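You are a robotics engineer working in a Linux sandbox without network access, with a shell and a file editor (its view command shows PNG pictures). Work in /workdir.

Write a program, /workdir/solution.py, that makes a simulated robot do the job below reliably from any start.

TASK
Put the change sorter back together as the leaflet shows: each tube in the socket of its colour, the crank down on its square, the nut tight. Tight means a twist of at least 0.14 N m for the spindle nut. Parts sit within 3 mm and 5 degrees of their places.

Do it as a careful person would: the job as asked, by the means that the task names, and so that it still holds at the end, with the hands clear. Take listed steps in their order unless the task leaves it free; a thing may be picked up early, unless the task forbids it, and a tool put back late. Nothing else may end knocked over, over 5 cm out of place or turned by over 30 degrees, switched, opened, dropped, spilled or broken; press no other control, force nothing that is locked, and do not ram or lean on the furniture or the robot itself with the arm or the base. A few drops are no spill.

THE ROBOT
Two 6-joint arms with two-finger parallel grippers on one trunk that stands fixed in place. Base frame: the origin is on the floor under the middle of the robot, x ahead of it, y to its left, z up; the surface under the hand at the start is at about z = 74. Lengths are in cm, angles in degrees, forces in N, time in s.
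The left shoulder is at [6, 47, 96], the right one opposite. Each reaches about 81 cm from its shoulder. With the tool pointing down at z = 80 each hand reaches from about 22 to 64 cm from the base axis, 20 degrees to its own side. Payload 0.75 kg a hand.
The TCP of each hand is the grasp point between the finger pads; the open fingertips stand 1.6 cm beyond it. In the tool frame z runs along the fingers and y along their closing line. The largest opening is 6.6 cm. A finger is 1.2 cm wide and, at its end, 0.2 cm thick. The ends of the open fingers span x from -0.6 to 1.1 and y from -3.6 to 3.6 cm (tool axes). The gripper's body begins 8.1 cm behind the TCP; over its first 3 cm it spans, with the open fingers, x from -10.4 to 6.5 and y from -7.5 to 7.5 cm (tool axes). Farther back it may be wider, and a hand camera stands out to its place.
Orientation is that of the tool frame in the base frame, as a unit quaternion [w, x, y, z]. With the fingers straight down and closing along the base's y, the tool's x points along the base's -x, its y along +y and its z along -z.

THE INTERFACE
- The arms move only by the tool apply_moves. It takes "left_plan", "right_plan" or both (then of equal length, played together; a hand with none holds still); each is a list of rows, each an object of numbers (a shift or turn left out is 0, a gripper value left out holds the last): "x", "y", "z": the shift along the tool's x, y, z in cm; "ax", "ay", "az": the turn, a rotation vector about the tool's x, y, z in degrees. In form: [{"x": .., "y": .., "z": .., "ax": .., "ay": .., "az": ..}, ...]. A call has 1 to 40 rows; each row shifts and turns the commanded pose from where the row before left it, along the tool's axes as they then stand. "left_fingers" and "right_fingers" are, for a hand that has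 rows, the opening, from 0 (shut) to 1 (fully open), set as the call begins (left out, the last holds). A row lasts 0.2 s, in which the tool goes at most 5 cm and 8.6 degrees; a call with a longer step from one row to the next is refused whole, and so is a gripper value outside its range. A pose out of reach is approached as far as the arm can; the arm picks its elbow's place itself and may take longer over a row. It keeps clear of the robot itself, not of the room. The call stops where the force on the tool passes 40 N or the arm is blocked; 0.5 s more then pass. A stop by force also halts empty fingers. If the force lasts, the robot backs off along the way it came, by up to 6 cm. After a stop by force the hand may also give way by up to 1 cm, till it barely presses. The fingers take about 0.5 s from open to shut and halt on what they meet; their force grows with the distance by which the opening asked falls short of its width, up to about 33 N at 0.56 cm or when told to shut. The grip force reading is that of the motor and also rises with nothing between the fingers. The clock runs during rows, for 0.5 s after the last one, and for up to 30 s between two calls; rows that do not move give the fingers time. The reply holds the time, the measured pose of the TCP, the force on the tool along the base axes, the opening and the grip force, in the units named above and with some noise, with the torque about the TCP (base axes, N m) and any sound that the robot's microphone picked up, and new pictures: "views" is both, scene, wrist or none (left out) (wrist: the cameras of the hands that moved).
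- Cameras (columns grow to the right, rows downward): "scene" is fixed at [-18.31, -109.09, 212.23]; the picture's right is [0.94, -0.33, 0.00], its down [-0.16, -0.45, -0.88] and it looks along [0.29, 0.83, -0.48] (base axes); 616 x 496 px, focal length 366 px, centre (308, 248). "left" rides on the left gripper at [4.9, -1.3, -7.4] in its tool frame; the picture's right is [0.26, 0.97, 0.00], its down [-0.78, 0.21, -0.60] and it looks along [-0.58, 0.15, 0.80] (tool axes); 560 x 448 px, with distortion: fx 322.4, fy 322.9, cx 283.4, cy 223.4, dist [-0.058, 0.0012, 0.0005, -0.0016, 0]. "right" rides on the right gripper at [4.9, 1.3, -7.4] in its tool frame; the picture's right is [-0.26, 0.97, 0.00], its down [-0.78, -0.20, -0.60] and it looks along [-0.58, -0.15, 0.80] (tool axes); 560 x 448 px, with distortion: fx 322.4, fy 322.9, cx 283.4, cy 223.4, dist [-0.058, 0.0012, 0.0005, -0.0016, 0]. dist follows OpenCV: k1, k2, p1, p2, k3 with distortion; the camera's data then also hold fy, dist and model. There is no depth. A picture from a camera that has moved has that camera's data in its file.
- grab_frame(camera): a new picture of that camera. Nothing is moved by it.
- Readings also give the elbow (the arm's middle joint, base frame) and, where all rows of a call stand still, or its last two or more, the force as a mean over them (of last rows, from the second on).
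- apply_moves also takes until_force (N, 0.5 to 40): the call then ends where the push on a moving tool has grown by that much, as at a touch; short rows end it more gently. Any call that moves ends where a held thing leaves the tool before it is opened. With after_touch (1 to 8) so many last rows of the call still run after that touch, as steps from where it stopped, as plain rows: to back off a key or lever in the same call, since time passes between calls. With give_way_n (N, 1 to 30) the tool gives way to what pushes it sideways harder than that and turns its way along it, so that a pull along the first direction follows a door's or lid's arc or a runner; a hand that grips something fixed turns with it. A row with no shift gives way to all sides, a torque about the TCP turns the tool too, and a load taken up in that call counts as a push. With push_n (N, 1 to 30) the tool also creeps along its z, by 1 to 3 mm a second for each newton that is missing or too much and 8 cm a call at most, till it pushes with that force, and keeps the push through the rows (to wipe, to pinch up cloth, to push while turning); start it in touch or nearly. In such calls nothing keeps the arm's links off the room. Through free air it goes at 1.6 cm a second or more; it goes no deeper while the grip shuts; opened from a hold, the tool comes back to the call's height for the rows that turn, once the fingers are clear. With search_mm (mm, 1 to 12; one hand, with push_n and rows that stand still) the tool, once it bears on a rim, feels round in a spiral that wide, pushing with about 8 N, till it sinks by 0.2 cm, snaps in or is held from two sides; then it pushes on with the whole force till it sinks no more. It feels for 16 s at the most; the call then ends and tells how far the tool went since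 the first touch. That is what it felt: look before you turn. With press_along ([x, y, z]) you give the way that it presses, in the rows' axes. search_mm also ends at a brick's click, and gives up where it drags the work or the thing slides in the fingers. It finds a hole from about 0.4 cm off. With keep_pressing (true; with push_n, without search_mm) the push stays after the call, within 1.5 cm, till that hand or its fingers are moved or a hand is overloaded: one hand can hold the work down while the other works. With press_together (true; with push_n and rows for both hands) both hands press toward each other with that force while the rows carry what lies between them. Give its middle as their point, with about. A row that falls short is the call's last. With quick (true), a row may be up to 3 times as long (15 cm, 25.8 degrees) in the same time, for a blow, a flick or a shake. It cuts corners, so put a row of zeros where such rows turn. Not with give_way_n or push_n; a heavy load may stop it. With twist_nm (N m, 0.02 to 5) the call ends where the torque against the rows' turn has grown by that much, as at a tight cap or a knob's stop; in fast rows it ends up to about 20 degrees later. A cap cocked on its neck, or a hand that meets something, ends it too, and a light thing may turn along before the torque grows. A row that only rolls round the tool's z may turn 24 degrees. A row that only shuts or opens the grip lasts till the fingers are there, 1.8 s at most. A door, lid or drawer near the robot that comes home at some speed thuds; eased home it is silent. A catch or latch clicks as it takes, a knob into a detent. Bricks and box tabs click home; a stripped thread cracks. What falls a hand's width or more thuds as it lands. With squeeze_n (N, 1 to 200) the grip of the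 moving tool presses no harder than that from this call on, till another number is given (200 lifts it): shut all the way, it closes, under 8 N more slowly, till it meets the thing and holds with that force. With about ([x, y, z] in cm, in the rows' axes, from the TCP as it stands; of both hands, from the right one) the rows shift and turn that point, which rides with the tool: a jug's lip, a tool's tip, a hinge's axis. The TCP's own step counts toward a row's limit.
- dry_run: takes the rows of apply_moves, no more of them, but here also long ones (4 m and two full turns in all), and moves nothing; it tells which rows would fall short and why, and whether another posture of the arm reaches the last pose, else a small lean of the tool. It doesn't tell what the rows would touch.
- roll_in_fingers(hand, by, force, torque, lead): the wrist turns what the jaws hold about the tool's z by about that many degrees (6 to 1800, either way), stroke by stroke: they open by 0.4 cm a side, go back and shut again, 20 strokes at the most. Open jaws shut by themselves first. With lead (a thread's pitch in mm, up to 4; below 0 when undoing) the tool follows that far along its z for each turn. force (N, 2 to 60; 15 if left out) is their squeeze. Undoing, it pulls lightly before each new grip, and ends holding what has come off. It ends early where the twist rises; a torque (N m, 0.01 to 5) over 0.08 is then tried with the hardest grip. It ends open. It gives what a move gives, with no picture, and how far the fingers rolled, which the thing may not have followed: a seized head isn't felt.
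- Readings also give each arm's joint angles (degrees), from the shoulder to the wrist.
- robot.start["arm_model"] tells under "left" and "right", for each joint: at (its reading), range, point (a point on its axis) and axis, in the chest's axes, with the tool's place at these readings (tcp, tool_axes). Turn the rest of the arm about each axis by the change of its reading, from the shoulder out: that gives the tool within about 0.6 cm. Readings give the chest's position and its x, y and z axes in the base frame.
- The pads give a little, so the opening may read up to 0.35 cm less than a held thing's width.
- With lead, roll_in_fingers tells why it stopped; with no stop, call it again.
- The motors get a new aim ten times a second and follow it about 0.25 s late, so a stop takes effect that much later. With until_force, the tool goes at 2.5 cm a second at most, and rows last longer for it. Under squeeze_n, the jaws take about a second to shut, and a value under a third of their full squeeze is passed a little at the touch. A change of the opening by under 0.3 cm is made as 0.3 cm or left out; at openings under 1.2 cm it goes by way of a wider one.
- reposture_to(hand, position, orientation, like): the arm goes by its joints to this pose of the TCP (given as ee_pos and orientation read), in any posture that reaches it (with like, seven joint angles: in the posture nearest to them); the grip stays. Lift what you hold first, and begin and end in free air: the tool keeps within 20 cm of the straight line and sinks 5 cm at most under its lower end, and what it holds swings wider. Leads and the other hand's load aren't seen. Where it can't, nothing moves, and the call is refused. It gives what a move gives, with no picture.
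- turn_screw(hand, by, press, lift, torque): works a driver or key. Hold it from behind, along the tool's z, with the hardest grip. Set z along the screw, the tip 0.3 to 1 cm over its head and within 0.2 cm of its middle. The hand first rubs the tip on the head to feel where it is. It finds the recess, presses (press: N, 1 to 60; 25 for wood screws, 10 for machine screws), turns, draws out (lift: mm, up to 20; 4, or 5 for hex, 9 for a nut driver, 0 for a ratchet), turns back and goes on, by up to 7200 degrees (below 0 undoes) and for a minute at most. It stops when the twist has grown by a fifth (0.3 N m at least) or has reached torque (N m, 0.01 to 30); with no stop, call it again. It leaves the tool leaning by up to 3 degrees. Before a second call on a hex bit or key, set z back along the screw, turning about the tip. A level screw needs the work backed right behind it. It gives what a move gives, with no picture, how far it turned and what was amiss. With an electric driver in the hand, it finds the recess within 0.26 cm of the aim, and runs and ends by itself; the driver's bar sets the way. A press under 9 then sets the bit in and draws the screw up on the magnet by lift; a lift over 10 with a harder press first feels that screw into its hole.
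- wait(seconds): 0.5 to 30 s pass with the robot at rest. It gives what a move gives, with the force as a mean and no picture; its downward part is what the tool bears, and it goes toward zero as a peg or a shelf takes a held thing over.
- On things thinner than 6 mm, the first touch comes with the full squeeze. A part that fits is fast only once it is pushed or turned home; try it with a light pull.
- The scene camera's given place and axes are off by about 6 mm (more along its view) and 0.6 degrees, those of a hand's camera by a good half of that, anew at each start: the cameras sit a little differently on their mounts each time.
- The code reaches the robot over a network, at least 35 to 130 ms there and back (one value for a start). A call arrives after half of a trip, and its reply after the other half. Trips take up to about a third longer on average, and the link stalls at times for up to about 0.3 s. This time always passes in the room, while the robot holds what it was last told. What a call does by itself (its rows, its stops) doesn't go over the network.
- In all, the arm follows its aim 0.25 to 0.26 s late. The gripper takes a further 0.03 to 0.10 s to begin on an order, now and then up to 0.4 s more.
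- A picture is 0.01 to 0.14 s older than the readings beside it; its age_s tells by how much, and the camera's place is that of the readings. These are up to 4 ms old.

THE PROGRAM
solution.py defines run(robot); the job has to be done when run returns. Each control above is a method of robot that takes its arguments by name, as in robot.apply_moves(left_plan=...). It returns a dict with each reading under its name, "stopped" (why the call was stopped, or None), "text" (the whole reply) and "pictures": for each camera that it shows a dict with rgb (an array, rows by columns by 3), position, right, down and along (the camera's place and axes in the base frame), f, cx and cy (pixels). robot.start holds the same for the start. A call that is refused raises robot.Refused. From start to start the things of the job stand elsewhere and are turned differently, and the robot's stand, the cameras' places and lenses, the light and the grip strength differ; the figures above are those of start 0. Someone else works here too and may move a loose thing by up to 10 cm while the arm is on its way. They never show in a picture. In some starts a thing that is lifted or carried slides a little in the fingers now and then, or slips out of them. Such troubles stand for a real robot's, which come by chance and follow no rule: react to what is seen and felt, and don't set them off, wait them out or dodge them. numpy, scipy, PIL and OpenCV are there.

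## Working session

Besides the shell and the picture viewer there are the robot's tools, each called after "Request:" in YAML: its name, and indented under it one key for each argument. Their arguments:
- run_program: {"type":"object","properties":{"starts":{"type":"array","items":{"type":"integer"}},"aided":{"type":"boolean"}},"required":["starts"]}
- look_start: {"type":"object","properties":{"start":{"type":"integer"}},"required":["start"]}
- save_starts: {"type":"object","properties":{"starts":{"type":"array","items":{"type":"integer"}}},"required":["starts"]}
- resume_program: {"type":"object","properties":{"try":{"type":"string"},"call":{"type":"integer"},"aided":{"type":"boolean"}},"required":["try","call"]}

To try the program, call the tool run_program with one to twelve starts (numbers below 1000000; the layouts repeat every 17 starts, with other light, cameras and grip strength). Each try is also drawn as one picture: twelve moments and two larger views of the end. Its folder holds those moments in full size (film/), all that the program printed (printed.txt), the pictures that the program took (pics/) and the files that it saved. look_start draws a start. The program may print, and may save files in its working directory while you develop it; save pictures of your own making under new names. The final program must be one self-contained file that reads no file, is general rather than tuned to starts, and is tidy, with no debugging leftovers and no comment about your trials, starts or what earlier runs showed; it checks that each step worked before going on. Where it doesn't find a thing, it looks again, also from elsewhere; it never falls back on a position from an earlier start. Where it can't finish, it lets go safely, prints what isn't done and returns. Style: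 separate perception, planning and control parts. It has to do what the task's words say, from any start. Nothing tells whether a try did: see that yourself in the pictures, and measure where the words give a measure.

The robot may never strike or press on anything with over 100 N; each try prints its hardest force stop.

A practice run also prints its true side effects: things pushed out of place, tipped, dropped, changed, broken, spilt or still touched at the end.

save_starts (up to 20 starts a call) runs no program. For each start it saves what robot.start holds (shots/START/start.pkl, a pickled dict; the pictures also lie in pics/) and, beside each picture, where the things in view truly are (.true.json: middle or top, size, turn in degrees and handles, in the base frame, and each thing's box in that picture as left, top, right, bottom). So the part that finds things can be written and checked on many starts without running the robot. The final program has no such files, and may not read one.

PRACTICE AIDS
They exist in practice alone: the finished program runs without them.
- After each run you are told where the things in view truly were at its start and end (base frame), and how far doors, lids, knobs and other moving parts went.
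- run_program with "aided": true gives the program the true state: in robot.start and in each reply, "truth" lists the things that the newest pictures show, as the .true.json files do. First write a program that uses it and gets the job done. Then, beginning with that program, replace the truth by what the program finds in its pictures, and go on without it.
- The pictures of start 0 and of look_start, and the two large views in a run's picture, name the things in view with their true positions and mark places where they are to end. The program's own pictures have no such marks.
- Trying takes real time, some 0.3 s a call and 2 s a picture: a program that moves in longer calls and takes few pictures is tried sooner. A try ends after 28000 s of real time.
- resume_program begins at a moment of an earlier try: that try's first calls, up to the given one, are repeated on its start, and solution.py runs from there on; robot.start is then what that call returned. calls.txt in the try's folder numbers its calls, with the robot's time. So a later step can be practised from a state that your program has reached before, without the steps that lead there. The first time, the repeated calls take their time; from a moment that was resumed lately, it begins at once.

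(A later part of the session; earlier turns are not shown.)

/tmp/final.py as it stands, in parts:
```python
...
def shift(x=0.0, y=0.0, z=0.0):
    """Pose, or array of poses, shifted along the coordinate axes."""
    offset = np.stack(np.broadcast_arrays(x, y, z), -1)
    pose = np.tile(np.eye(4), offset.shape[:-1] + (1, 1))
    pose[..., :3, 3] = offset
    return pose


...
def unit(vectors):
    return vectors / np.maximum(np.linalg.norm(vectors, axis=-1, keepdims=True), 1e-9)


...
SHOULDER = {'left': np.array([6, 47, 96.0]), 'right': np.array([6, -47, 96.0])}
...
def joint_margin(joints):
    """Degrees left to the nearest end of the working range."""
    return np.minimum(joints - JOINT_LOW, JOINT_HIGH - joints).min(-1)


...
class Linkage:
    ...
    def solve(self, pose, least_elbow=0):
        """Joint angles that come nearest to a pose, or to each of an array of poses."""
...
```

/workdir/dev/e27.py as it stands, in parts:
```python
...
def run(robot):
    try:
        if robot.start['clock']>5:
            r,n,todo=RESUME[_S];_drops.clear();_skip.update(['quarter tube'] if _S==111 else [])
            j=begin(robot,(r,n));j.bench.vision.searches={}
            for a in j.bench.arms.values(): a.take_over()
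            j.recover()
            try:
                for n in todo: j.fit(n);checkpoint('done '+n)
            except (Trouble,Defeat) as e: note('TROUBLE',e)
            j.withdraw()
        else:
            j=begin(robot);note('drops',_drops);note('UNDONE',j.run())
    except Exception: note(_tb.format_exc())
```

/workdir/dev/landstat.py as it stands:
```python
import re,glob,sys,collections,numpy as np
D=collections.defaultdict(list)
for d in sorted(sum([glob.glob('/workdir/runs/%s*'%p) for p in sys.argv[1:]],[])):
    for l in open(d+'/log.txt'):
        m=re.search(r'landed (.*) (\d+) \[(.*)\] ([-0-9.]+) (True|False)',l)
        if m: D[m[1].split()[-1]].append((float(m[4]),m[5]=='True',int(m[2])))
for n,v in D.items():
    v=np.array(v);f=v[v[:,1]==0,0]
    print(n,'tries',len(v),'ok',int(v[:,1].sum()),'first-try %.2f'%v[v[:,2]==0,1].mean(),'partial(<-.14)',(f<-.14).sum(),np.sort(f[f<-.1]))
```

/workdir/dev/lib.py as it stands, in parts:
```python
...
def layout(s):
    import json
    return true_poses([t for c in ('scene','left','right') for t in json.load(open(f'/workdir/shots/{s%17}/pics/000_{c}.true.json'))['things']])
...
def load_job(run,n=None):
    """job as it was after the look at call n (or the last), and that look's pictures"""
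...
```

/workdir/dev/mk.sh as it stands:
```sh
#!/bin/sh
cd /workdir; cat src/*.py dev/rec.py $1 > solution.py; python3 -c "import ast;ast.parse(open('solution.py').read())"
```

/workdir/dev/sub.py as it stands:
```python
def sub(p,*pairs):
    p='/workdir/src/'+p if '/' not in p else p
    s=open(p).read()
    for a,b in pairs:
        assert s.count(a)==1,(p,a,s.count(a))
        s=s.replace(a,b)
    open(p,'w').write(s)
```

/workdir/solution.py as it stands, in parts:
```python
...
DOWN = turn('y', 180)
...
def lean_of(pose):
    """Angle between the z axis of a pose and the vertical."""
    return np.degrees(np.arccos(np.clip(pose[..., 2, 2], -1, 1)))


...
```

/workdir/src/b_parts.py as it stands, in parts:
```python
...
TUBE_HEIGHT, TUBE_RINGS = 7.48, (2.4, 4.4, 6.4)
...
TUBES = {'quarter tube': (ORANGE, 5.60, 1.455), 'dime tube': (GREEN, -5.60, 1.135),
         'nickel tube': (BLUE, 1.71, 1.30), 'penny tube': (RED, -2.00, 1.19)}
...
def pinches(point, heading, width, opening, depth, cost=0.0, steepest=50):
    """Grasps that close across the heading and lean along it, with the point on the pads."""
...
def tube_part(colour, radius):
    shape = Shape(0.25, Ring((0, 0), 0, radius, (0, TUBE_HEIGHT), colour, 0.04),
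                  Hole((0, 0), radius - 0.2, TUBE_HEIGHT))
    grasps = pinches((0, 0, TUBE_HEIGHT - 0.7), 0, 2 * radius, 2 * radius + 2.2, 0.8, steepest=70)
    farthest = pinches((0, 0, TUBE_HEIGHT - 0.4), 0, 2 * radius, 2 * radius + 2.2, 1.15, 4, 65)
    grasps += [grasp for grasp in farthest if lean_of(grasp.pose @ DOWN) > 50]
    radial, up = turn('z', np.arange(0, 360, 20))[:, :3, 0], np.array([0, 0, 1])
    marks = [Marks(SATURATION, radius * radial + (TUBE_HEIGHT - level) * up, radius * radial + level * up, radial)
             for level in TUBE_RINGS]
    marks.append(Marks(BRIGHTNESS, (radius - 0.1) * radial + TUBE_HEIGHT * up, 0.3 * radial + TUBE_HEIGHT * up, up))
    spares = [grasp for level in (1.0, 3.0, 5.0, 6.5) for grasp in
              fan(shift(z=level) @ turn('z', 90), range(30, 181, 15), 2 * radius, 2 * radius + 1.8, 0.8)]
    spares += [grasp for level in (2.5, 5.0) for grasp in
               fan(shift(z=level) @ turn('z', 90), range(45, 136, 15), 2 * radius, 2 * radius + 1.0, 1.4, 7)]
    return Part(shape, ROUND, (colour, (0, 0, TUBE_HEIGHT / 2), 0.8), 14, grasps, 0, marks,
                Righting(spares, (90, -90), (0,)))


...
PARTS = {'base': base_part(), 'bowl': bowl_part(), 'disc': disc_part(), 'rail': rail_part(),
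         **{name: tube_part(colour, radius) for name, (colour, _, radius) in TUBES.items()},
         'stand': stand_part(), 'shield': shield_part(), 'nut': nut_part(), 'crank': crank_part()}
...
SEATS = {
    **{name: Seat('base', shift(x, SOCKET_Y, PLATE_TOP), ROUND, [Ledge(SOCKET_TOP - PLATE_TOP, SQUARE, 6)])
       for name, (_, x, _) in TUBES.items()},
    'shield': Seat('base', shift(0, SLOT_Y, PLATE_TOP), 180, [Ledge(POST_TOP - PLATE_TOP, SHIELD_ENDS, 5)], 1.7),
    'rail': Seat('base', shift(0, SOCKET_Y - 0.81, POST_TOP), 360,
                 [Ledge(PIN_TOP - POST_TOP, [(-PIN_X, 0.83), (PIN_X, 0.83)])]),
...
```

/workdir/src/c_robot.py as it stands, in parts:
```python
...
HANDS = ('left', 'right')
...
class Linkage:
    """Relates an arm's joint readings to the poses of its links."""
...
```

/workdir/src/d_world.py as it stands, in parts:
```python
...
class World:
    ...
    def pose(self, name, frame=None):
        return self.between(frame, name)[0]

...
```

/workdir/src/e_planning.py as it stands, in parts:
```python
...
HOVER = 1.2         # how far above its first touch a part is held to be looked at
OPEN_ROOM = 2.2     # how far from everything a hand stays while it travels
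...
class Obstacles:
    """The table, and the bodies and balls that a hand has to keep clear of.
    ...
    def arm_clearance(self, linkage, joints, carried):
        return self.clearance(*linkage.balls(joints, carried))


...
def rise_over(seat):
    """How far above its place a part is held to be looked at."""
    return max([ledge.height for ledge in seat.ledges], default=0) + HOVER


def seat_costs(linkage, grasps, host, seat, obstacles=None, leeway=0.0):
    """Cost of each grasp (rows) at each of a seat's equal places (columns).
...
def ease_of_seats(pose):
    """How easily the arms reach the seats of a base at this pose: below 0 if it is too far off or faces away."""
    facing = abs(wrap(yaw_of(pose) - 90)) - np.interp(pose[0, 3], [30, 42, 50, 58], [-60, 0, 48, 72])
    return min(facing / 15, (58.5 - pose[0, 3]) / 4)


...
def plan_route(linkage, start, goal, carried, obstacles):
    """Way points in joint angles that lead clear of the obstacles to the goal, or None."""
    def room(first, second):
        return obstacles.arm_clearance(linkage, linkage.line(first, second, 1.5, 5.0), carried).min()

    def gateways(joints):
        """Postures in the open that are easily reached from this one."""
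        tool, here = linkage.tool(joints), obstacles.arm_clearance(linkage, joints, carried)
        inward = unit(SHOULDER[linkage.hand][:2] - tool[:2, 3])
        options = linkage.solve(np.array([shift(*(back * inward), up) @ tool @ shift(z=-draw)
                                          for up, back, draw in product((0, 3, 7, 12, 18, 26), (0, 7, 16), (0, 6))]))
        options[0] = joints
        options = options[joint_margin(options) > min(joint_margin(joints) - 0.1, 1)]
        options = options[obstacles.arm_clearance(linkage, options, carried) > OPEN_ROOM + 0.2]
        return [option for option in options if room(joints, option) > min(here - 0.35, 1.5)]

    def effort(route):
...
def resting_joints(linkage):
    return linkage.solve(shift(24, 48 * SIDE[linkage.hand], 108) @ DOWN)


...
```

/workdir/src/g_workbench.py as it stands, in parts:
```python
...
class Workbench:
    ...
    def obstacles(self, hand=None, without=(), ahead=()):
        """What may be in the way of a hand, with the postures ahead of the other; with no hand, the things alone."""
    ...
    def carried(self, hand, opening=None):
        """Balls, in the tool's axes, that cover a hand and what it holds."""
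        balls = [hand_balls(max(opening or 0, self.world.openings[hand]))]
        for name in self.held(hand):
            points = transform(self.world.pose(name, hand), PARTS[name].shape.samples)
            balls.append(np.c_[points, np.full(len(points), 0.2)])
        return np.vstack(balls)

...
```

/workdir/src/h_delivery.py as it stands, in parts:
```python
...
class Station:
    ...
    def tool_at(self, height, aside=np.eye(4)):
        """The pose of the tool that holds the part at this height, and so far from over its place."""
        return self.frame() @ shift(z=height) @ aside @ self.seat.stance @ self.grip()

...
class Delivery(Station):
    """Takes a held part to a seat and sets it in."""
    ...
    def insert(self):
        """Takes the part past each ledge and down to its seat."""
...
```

View /workdir/runs/051_start110/film.png

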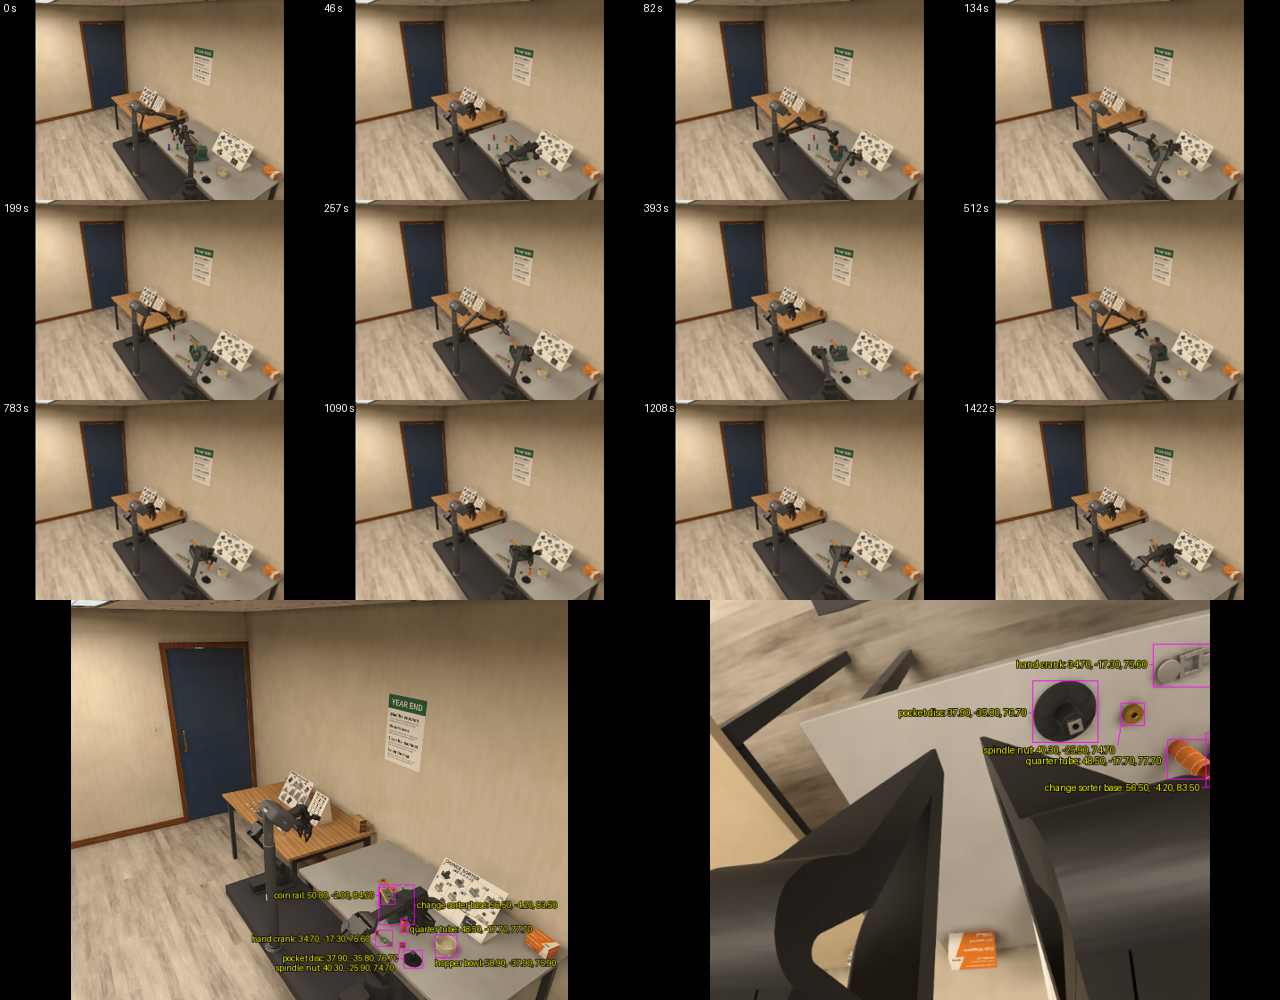

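```bash
cd /workdir; sed -n '/^def finger_corners/,$p' src/c_robot.py | head -70; cat > /tmp/b3.py <<'E'
import sys;sys.path.insert(0,'/workdir/dev')
from lib import *
L=[Linkage(h) for h in HANDS]
for s in range(17):
    P=layout(s);B=P['base'];row=[]
    if ease_of_seats(B)<0: print(s,'drag');continue
    for name,(c,x,r) in TUBES.items():
        bodies=[(PARTS[o].shape,B@SEATS[o].pose) for o in (*TUBES,'shield') if o!=name]+[(PARTS['base'].shape,B)]
        ob=Obstacles(74,bodies);out=[]
        sh=pinches((0,0,TUBE_HEIGHT-.4),0,2*r,2*r+2.2,1.15,4,65)
        for G,slide in ((PARTS[name].grasps,0),(sh,0),(sh,.35)):
            out.append(min((seat_costs(l,G,B,SEATS[name]._replace(slide=slide),ob)[0].min(1)+[g.cost for g in G]).min() for l in L))
        row.append(' '.join('%4.1f'%o for o in out))
    print(s,' | '.join(row))
E
timeout 550 python3 /tmp/b3.py
```

```text
def finger_corners(opening, levels):
    """Corners of both fingers' sections at these levels, as finger x level x corner x 3."""
    z, *spans = FINGER_SECTIONS[::-1].T
    x_low, x_high, y_low, y_high = (np.interp(levels, z, span) for span in spans)
    corners = np.array([[x, y + opening / 2, levels]
                        for x in (x_low, (x_low + x_high) / 2, x_high) for y in (y_low, y_high)])
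    corners = corners.transpose(2, 0, 1)
    return np.stack([corners, corners * [1, -1, 1]])


def hand_balls(opening, coarse=False):
    """Balls, in the tool's axes, that cover the whole hand."""
    if coarse:
        middles = finger_corners(opening, np.array([0.8, -2, -5])).mean(2).reshape(-1, 3)
        return np.vstack([np.c_[middles, [0.9, 1.8, 2.5] * 2], BODY_BALLS])
    tips = finger_corners(opening, np.r_[1.62:-3:-0.65, -3.5:-7.5:-0.9]).reshape(-1, 3)
    return np.vstack([np.c_[tips, np.interp(-tips[:, 2], [-1.6, 1, 5], [0, 0.05, 0.4])], BODY_BALLS])


def joint_twists(frames):
    """Twist of the tool, in base axes, for one degree of each joint."""
    axes = [frame[:3, 'xyz'.index(axis)] for frame, axis in zip(frames, JOINT_AXES)]
    points = [frame[:3, 3] for frame in frames]
    return np.radians(np.c_[np.cross(points, axes), axes].T)


class Linkage:
    """Relates an arm's joint readings to the poses of its links."""

    def __init__(self, hand):
        self.hand = hand
        # By joint: a fixed offset, a give in proportion to its load, and a passing flex.
        self.errors = np.zeros((3, 6))

    def _error(self, joints):
        offsets, give, flex = self.errors
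        return offsets + give * joint_loads(joints) + flex

    def chain(self, joints):
        """Frames of the six joints, and the tool's pose."""
        frames, pose = [], shift(*SHOULDER[self.hand])
        for axis, angle, link in zip(JOINT_AXES, np.moveaxis(joints + self._error(joints), -1, 0), LINKS):
            frames.append(pose @ turn(axis, angle))
            pose = frames[-1] @ link
        return frames, pose

    def tool(self, joints):
        return self.chain(joints)[1]

    def solve(self, pose, least_elbow=0):
        """Joint angles that come nearest to a pose, or to each of an array of poses."""
        wrist = pose[..., :3, 3] - HAND_LENGTH * pose[..., :3, 2] - SHOULDER[self.hand]
        cosine = ((wrist ** 2).sum(-1) - UPPER_ARM ** 2 - LINK_LENGTH ** 2) / (2 * UPPER_ARM * LINK_LENGTH)
        bend = np.maximum(np.arccos(np.clip(cosine, -1, 1)), np.radians(least_elbow) - KINK)
        waist = np.degrees(np.arctan2(wrist[..., 1], wrist[..., 0]))
        shoulder = np.degrees(np.arctan2(np.hypot(wrist[..., 0], wrist[..., 1]), wrist[..., 2]) - KINK
                              - np.arctan2(LINK_LENGTH * np.sin(bend), UPPER_ARM + LINK_LENGTH * np.cos(bend)))
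        elbow = np.degrees(bend + KINK)
        rest = turn('y', -shoulder - elbow) @ turn('z', -waist) @ pose
        angles = np.stack([waist, shoulder, elbow, np.degrees(np.arctan2(rest[..., 1, 2], rest[..., 0, 2])),
                           lean_of(rest), np.degrees(np.arctan2(rest[..., 2, 1], -rest[..., 2, 0]))], -1)
        return angles - self._error(angles - self.errors[0])

    def stretch(self, joints):
        """The way of the joints, as a unit vector, that takes the wrist straight away from the shoulder."""
        frames = self.chain(joints)[0]
        outward = unit(frames[3][:3, 3] - SHOULDER[self.hand])
        return unit(np.linalg.lstsq(joint_twists(frames), np.r_[outward, 0, 0, 0], rcond=None)[0])

    def balls(self, joints, carried):
0  inf  6.7  6.8 |  3.3  5.7  5.4 |  4.2  5.8  5.6 |  3.8  5.7  5.4
1  inf  inf  9.4 |  5.3  7.6  6.6 |  6.1  8.3  7.4 |  4.5  7.0  6.4
2  inf  7.7  6.9 |  6.3  7.3  6.6 |  4.4  6.2  6.1 |  3.8  6.2  6.0
3  inf 10.0  7.8 |  3.5  6.4  5.5 |  4.7  6.5  6.0 |  3.7  5.9  5.6
4  inf  7.6  7.2 |  6.2  8.3  6.7 |  4.4  6.2  6.1 |  3.9  6.2  6.0
5  inf  7.1  6.9 |  4.6  6.7  6.2 |  4.2  6.0  5.9 |  3.8  6.1  5.9
6  inf 10.5  8.2 |  6.7  8.5  7.2 |  6.2  8.4  7.4 |  5.4  8.1  7.3
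7  inf  7.8  7.2 |  3.1  6.0  5.3 |  4.8  6.7  6.1 |  3.7  5.9  5.5
8  inf  8.3  7.3 |  inf  9.8  8.9 |  6.4  8.8  7.4 |  5.1  7.8  7.4
9  inf  9.8  8.0 |  4.1  6.1  5.6 |  4.5  6.4  6.3 |  3.9  6.2  6.0
10  inf  7.9  7.4 |  4.4  6.5  5.9 |  4.9  6.8  6.4 |  4.5  7.0  6.2
11  inf  8.9  7.7 |  5.0  8.0  6.3 |  5.0  6.9  6.3 |  3.9  6.2  6.0
12  inf  8.1  7.6 |  3.4  6.5  5.8 |  4.2  6.0  5.8 |  3.4  5.6  5.4
13  inf  8.0  7.4 |  2.9  5.8  5.1 |  4.6  6.4  5.9 |  3.4  5.7  5.3
14  inf  8.1  7.5 | 10.0  8.8  7.4 |  5.4  7.3  6.7 |  5.5  8.1  7.4
15  inf  9.1  8.0 |  3.5  6.2  5.4 |  5.2  7.1  6.2 |  3.9  6.2  5.7
16  inf  7.7  7.0 |  inf  9.4  8.2 |  4.9  6.8  6.4 |  5.4  7.9  6.6
```

```bash
cd /workdir; cat > /tmp/p.py <<'E'
import sys;sys.path.insert(0,'/workdir/dev')
from sub import sub
sub('b_parts.py',("""    farthest = pinches((0, 0, TUBE_HEIGHT - 0.4), 0, 2 * radius, 2 * radius + 2.2, 1.15, 4, 65)
    grasps += [grasp for grasp in farthest if lean_of(grasp.pose @ DOWN) > 50]
""","""    grasps += pinches((0, 0, TUBE_HEIGHT - 0.4), 0, 2 * radius, 2 * radius + 2.2, 1.15, 4, 65)
"""))
E
python3 /tmp/p.py
sed -i "s/^            j.recover()/            j.recover()\n            if j.bench.vision.searches: j.bench.look('right')/" dev/e27.py; sh dev/mk.sh dev/e27.py; tail -22 solution.py
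```

```text
    try: _fit0(self,name)
    except Defeat as e:
        note('DEFEAT',name,e)
        if not (100<=_S<300) or name in('bowl','disc','crank','nut'): raise
        _skip.add(name);self.bench.vision.searches.pop(name,None);self.bench.vision.last_poses.pop(name,None)
Assembly.fit=_fit
RESUME={108:('050_start108',329,['bowl']),111:('050_start111',288,['bowl']),110:('050_start110',200,['rail'])}
def run(robot):
    try:
        if robot.start['clock']>5:
            r,n,todo=RESUME[_S];_drops.clear();_skip.update(['quarter tube'] if _S==111 else [])
            j=begin(robot,(r,n));j.bench.vision.searches={}
            for a in j.bench.arms.values(): a.take_over()
            j.recover()
            if j.bench.vision.searches: j.bench.look('right')
            try:
                for n in todo: j.fit(n);checkpoint('done '+n)
            except (Trouble,Defeat) as e: note('TROUBLE',e)
            j.withdraw()
        else:
            j=begin(robot);note('drops',_drops);note('UNDONE',j.run())
    except Exception: note(_tb.format_exc())
```

Request:
resume_program:
  try: "050_start110"
  call: 200

```text
start 110: the program ran to its end; ended at 742 s after 130 calls; force stops 0; side effects: sorter quarter is still touched; picture: runs/053_start110/film.png
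truly, at the start (base frame, cm): change sorter base middle [56.6, -4.2, 83.5], turned -112.0 degrees; dime tube middle [42.5, 19.1, 77.7], turned -168.0 degrees; penny tube middle [50.3, 36.9, 77.7], turned 16.0 degrees; nickel tube middle [33.2, 23.4, 77.7], turned 123.0 degrees; quarter tube middle [61.1, 25.5, 77.7], turned -97.0 degrees; front shield middle [68.1, 18.1, 78.2], turned -95.0 degrees; coin rail middle [36.6, 1.6, 74.8], turned -72.0 degrees; hopper bowl middle [58.9, -37.9, 75.9], turned 150.0 degrees; pocket disc middle [37.9, -35.8, 76.7], turned -169.0 degrees; hand crank middle [34.7, -17.3, 75.6], turned 97.0 degrees; spindle nut middle [40.3, -25.9, 74.7], turned -167.0 degrees; shield stand middle [68.3, 18.1, 75.1], turned -95.0 degrees
truly, at the end (base frame, cm): change sorter base middle [56.5, -4.2, 83.5], turned -112.0 degrees; dime tube middle [53.7, 2.9, 79.7], turned -39.0 degrees; penny tube middle [52.3, -0.3, 79.7], turned 67.0 degrees; nickel tube middle [50.9, -3.8, 79.7], turned -4.0 degrees; quarter tube middle [50.9, -7.5, 84.2], turned -110.0 degrees; front shield middle [49.2, -1.3, 79.8], turned -112.0 degrees; coin rail middle [37.1, 2.4, 74.8], turned -77.0 degrees; hopper bowl middle [58.9, -37.9, 75.9], turned 150.0 degrees; pocket disc middle [37.9, -35.8, 76.7], turned -169.0 degrees; hand crank middle [34.7, -17.3, 75.6], turned 97.0 degrees; spindle nut middle [40.3, -25.9, 74.7], turned -167.0 degrees; shield stand middle [68.4, 18.0, 75.1], turned -94.0 degrees; leaflet middle [86.0, -25.8, 87.3], turned -90.0 degrees
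The quarter tube is no longer in its place.
While fitting the quarter tube: no way to the seat of the quarter tube.
While fitting the quarter tube: no way to the seat of the quarter tube.
While fitting the quarter tube: no way to the seat of the quarter tube.
While fitting the quarter tube: no way to the seat of the quarter tube.
While fitting the quarter tube: no way to the seat of the quarter tube.
While fitting the quarter tube: no way to the seat of the quarter tube.
While fitting the quarter tube: no way to the seat of the quarter tube.
While fitting the quarter tube: no way to the seat of the quarter tube.
While fitting the quarter tube: no way to the seat of the quarter tube.
While fitting the quarter tube: no way to the seat of the quarter tube.
While fitting the quarter tube: no way to the seat of the quarter tube.
While fitting the quarter tube: no way to the seat of the quarter tube.
While fitting the quarter tube: no way to the seat of the quarter tube.
While fitting the quarter tube: no way to the seat of the quarter tube.
While fitting the quarter tube: no way to the seat of the quarter tube.
While fitting the quarter tube: no way to the seat of the quarter tube.
While fitting the rail: no way to the rail.
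While fitting the rail: no way to the rail.
While fitting the rail: no way to the rail.
While fitting the rail: no way to the rail.
While fitting the rail: no way to the rail.
While fitting the rail: no way to the rail.
While fitting the rail: no way to the rail.
While fitting the rail: no way to the rail.
While fitting the rail: no way to the rail.
While fitting the rail: no way to the rail.
While fitting the rail: no way to the rail.
While fitting the rail: no way to the rail.
While fitting the rail: no way to the rail.
While fitting the rail: no way to the rail.
While fitting the rail: no way to the rail.
While fitting the rail: no way to the rail.
While clearing the hands: no way to the seat of the quarter tube.
While clearing the hands: no way to the seat of the quarter tube.
While clearing the hands: no way to the seat of the quarter tube.
```

Request:
resume_program:
  try: "050_start108"
  call: 334

```text
start 108: the program ran to its end; ended at 1052 s after 86 calls; force stops 0; side effects: none; picture: runs/054_start108/film.png
truly, at the start (base frame, cm): change sorter base middle [56.8, 0.0, 83.5], turned -90.0 degrees; dime tube middle [43.4, -10.4, 77.7], turned -178.0 degrees; penny tube middle [49.9, 38.5, 77.7], turned 105.0 degrees; nickel tube middle [79.7, 30.7, 77.7], turned 90.0 degrees; quarter tube middle [44.3, 8.5, 77.7], turned 69.0 degrees; front shield middle [62.0, 24.8, 78.2], turned -102.0 degrees; coin rail middle [46.1, 24.2, 74.8], turned -47.0 degrees; hopper bowl middle [57.0, -21.1, 75.9], turned -86.0 degrees; pocket disc middle [48.0, -39.8, 76.7], turned -18.0 degrees; hand crank middle [42.3, -29.5, 75.6], turned 169.0 degrees; spindle nut middle [39.1, -5.3, 74.7], turned 161.0 degrees
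truly, at the end (base frame, cm): change sorter base middle [56.7, 0.0, 83.5], turned -90.0 degrees; dime tube middle [51.4, 5.5, 79.7], turned -116.0 degrees; penny tube middle [51.5, 1.9, 79.7], turned -106.0 degrees; nickel tube middle [51.5, -1.7, 79.7], turned 70.0 degrees; quarter tube middle [51.5, -5.6, 79.7], turned 112.0 degrees; front shield middle [48.8, -0.1, 79.8], turned -90.0 degrees; coin rail middle [50.6, -0.1, 84.6], turned -90.0 degrees; hopper bowl middle [58.0, 0.0, 87.7], turned -89.0 degrees; pocket disc middle [48.0, -39.8, 76.7], turned -18.0 degrees; hand crank middle [42.3, -29.5, 75.6], turned 169.0 degrees
```

```bash
cd /workdir; cut -c1-170 runs/053_start110/log.txt | head -20; cut -c1-170 runs/054_start108/log.txt; cat > /tmp/b4.py <<'E'
import sys;sys.path.insert(0,'/workdir/dev')
from lib import *
j,p=load_job('053_start110');b,w=j.bench,j.world
h=w.holders['quarter tube'];print(h,w.pose('quarter tube','base')[:3],w.pose(h,'base')[:3])
L=w.linkages[h];J=w.joints[h];print(J,joint_margin(J))
ob=b.obstacles(h);car=b.carried(h)
print('here',ob.arm_clearance(L,J,car))
tool=L.tool(J)
for nm,f in (('up',lambda d:shift(z=d)@tool),('back',lambda d:tool@shift(z=-d)),('axis',lambda d:shift(*d*w.pose('quarter tube')[:3,2])@tool)):
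    Q=L.solve(np.array([f(d) for d in np.arange(0,13,1.)]));print(nm,ob.arm_clearance(L,Q,car),joint_margin(Q))
E
timeout 500 python3 /tmp/b4.py
```

```text
208  521 lose quarter tube
215  550 found quarter tube table [49.38 -7.6   2.48] z [ 0.37 -0.05  0.93] yaw 74.67 2.23
215  550 facing [56.64 -4.43] -112.33 0.47
215  550 pick quarter tube right 9.51 lean 25 tip 0 base
223  596 grip quarter tube 2.77 2.91 [-0.13 0.00 -0.29 | -0.0 -0.2 -0.0]
225  599 station quarter tube base right 4.64 0.00
226  601 trouble no way to the seat of the quarter tube
228  603 facing [56.63 -4.43] -112.31 0.47
228  603 station quarter tube base right 4.64 0.00
229  605 trouble no way to the seat of the quarter tube
231  607 facing [56.63 -4.43] -112.31 0.47
231  607 station quarter tube base right 4.64 0.00
232  609 trouble no way to the seat of the quarter tube
234  611 facing [56.63 -4.43] -112.31 0.47
234  611 station quarter tube table right 0.46 0.00
235  613 trouble no way to the seat of the quarter tube
237  615 facing [56.63 -4.43] -112.31 0.47
237  615 station quarter tube table right 0.48 0.00
238  617 trouble no way to the seat of the quarter tube
240  619 facing [56.63 -4.43] -112.31 0.47
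333  788 lose bowl
346  888 found bowl table [ 57.95 -29.24   3.78] z [ 0.  0. -1.] yaw 153.89 1.95
346  888 pick bowl right 23.45 lean 170 tip 0 table
355  934 grip bowl 3.17 3.06 [-0.19 -0.00 0.06 | 0.0 -0.3 -0.0]
357  937 station bowl table right 0.51 0.00
361  943 CHECKPOINT hover bowl
362  945 home bowl [-0.04 -0.05 0.13 | -0.1 0.1 0.1]
365  950 released bowl True [-0.10 -0.04 -0.00 | 0.5 0.6 0.1] False
365  950 pick bowl right 7.02 lean 130 tip 0 table
372  961 grip bowl 3.15 3.06 [0.00 -0.00 -0.03 | -0.0 -0.2 0.0]
374  963 station bowl table right 1.11 0.00
378  975 CHECKPOINT hover bowl
379  977 home bowl [0.08 -0.05 0.02 | -0.1 -0.1 0.0]
382  981 released bowl False [-0.00 4.81 -2.13 | 50.0 0.0 0.0] True
384  988 released bowl True [0.11 3.65 -2.13 | 50.0 -0.1 -0.3] False
384  988 pick bowl right 5.05 lean 45 tip 0 base
391  999 grip bowl 0.31 0.34 [-0.09 0.00 0.05 | 0.0 -0.1 0.0]
393 1002 station bowl base right 1.88 0.00
399 1021 CHECKPOINT hover bowl
401 1024 lower bowl [0.11 -0.05 3.86 | 0.2 -0.9 0.0]
403 1028 lower bowl [0.05 -0.04 1.44 | 0.0 -0.8 0.4]
405 1031 aimed bowl [0.10 -0.00 0.99 | -0.3 -0.3 1.9]
407 1034 landed bowl 0 [0.18 0.01 0.08 | 0.4 0.3 -0.7] -0.61 True
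408 1036 home bowl [0.14 -0.05 0.16 | -0.2 -0.1 -0.2]
411 1041 released bowl True [0.07 -0.05 -0.02 | -0.2 0.4 0.4] True
411 1041 CHECKPOINT done bowl
right [[ 0.98  0.17 -0.08  5.63]
 [-0.13  0.92  0.36 -5.33]
 [ 0.14 -0.34  0.93  6.87]] [[ 0.93 -0.17 -0.32  5.21]
 [-0.26 -0.93 -0.27 -2.5 ]
 [-0.25  0.34 -0.91 14.26]]
[ 32.24  54.23  39.99  25.01  79.57 -26.2 ] 14.992299336459716
here 0.4739107737315635
up [0.47 0.47 0.47 0.54 0.88 1.31 2.06 2.62 3.   3.   3.   3.   3.  ] [ 14.99  13.54  11.86   9.91   7.62   4.88   1.42  -3.46 -13.49 -13.49 -13.49 -13.49 -13.49]
back [ 0.47  0.15 -0.17 -0.15  0.36  0.92  1.79  2.7   3.    3.    3.    3.    3.  ] [ 14.99  14.46  13.79  12.95  11.95  10.76   9.35   7.68   5.69   3.25   0.15  -4.26 -13.49]
axis [0.47 0.56 0.64 0.73 0.71 0.92 1.18 1.66 2.33 3.   3.   3.   3.  ] [ 14.99  11.35   6.94   1.1  -11.71 -13.49 -13.49 -13.49 -13.49 -13.49 -13.49 -13.49 -13.49]
```

```bash
cd /workdir; cat > /tmp/p.py <<'E'
import sys;sys.path.insert(0,'/workdir/dev')
from sub import sub
sub('e_planning.py',("""    def gateways(joints):
        \"\"\"Postures in the open that are easily reached from this one.\"\"\"
        tool, here = linkage.tool(joints), obstacles.arm_clearance(linkage, joints, carried)
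        inward = unit(SHOULDER[linkage.hand][:2] - tool[:2, 3])
        options = linkage.solve(np.array([shift(*(back * inward), up) @ tool @ shift(z=-draw)
                                          for up, back, draw in product((0, 3, 7, 12, 18, 26), (0, 7, 16), (0, 6))]))
        options[0] = joints
        options = options[joint_margin(options) > min(joint_margin(joints) - 0.1, 1)]
        options = options[obstacles.arm_clearance(linkage, options, carried) > OPEN_ROOM + 0.2]
        return [option for option in options if room(joints, option) > min(here - 0.35, 1.5)]
""","""    def exits(joints, *steps):
        \"\"\"Postures in the open that are reached from this one by such steps up, inward and back along the tool.\"\"\"
        tool, here = linkage.tool(joints), obstacles.arm_clearance(linkage, joints, carried)
        inward = unit(SHOULDER[linkage.hand][:2] - tool[:2, 3])
        options = linkage.solve(np.array([shift(*(back * inward), up) @ tool @ shift(z=-draw)
                                          for up, back, draw in product(*steps)]))
        options[0] = joints
        options = options[joint_margin(options) > min(joint_margin(joints) - 0.1, 1)]
        options = options[obstacles.arm_clearance(linkage, options, carried) > OPEN_ROOM + 0.2]
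        return [option for option in options if room(joints, option) > min(here - 0.35, 1.5)]

    def gateways(joints):
        return (exits(joints, (0, 3, 7, 12, 18, 26), (0, 7, 16), (0, 6))
                or exits(joints, range(0, 13, 2), np.arange(0, 8, 1.5), range(0, 9, 2))[:10])
"""))
E
python3 /tmp/p.py; cat >> /tmp/b4.py <<'E'
t=time.time();print(plan_route(L,J,resting_joints(L),car,ob),time.time()-t)
d=Delivery(b,'quarter tube',SEATS['quarter tube']);hover=rise_over(d.seat)
stops=L.solve(np.array([d.tool_at(hover+r) for r in np.arange(HOVER,11)]));room=b.obstacles(without=['quarter tube']).arm_clearance(L,stops,car);print(room,joint_margin(stops))
best=(np.minimum(room, OPEN_ROOM + 0.3) - 9 * (joint_margin(stops) < 0)).argmax();print(plan_route(L,J,stops[best],car,ob))
E
timeout 500 python3 /tmp/b4.py | tail -5
```

```text
axis [0.47 0.56 0.64 0.73 0.71 0.92 1.18 1.66 2.33 3.   3.   3.   3.  ] [ 14.99  11.35   6.94   1.1  -11.71 -13.49 -13.49 -13.49 -13.49 -13.49 -13.49 -13.49 -13.49]
[array([ 32.04,  48.44,  35.75,  24.67,  88.81, -22.26]), array([ -3.06, -33.83, 116.93,   0.71,  96.42,  -3.64]), array([ -3.06, -33.83, 116.93,   0.71,  96.42,  -3.64])] 1.040560245513916
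station quarter tube base right 4.639308659507195 0.0
[0.47 0.52 0.52 0.52 0.52 0.78 1.06 1.71 2.43 3.  ] [29.45 30.13 30.75 31.32 31.84 32.3  32.7  33.04 33.32 32.22]
[array([ 32.04,  48.44,  35.75,  24.67,  88.81, -22.26]), array([ 36.44,  36.48,  57.22,  18.45,  69.27, -50.64]), array([ 36.44,  36.48,  57.22,  18.45,  69.27, -50.64])]
```

```bash
cd /workdir; sh dev/mk.sh dev/e27.py; python3 dev/landstat.py 050
```

```text
tube tries 31 ok 31 first-try 1.00 partial(<-.14) 0 []
shield tries 6 ok 6 first-try 1.00 partial(<-.14) 0 []
rail tries 7 ok 7 first-try 1.00 partial(<-.14) 0 []
bowl tries 41 ok 18 first-try 0.63 partial(<-.14) 8 [-0.36 -0.36 -0.32 -0.3  -0.27 -0.24 -0.2  -0.17 -0.11 -0.11]
disc tries 6 ok 6 first-try 1.00 partial(<-.14) 0 []
crank tries 7 ok 6 first-try 0.83 partial(<-.14) 0 []
nut tries 8 ok 8 first-try 1.00 partial(<-.14) 0 []
```

Request:
resume_program:
  try: "050_start110"
  call: 200

```text
start 110: the program ran to its end; ended at 687 s after 64 calls; force stops 0; side effects: none; picture: runs/055_start110/film.png
truly, at the start (base frame, cm): change sorter base middle [56.6, -4.2, 83.5], turned -112.0 degrees; dime tube middle [42.5, 19.1, 77.7], turned -168.0 degrees; penny tube middle [50.3, 36.9, 77.7], turned 16.0 degrees; nickel tube middle [33.2, 23.4, 77.7], turned 123.0 degrees; quarter tube middle [61.1, 25.5, 77.7], turned -97.0 degrees; front shield middle [68.1, 18.1, 78.2], turned -95.0 degrees; coin rail middle [36.6, 1.6, 74.8], turned -72.0 degrees; hopper bowl middle [58.9, -37.9, 75.9], turned 150.0 degrees; pocket disc middle [37.9, -35.8, 76.7], turned -169.0 degrees; hand crank middle [34.7, -17.3, 75.6], turned 97.0 degrees; spindle nut middle [40.3, -25.9, 74.7], turned -167.0 degrees; shield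 stand middle [68.3, 18.1, 75.1], turned -95.0 degrees
truly, at the end (base frame, cm): change sorter base middle [56.5, -4.3, 83.5], turned -112.0 degrees; nickel tube middle [50.9, -3.8, 79.7], turned -4.0 degrees; quarter tube middle [49.4, -7.6, 79.7], turned -82.0 degrees; front shield middle [49.1, -1.3, 79.8], turned -112.0 degrees; coin rail middle [50.8, -2.0, 84.6], turned -112.0 degrees; hopper bowl middle [58.9, -37.9, 75.9], turned 150.0 degrees; pocket disc middle [37.9, -35.8, 76.7], turned -169.0 degrees; hand crank middle [34.7, -17.3, 75.6], turned 97.0 degrees; spindle nut middle [40.3, -25.9, 74.7], turned -167.0 degrees
The quarter tube is no longer in its place.
```

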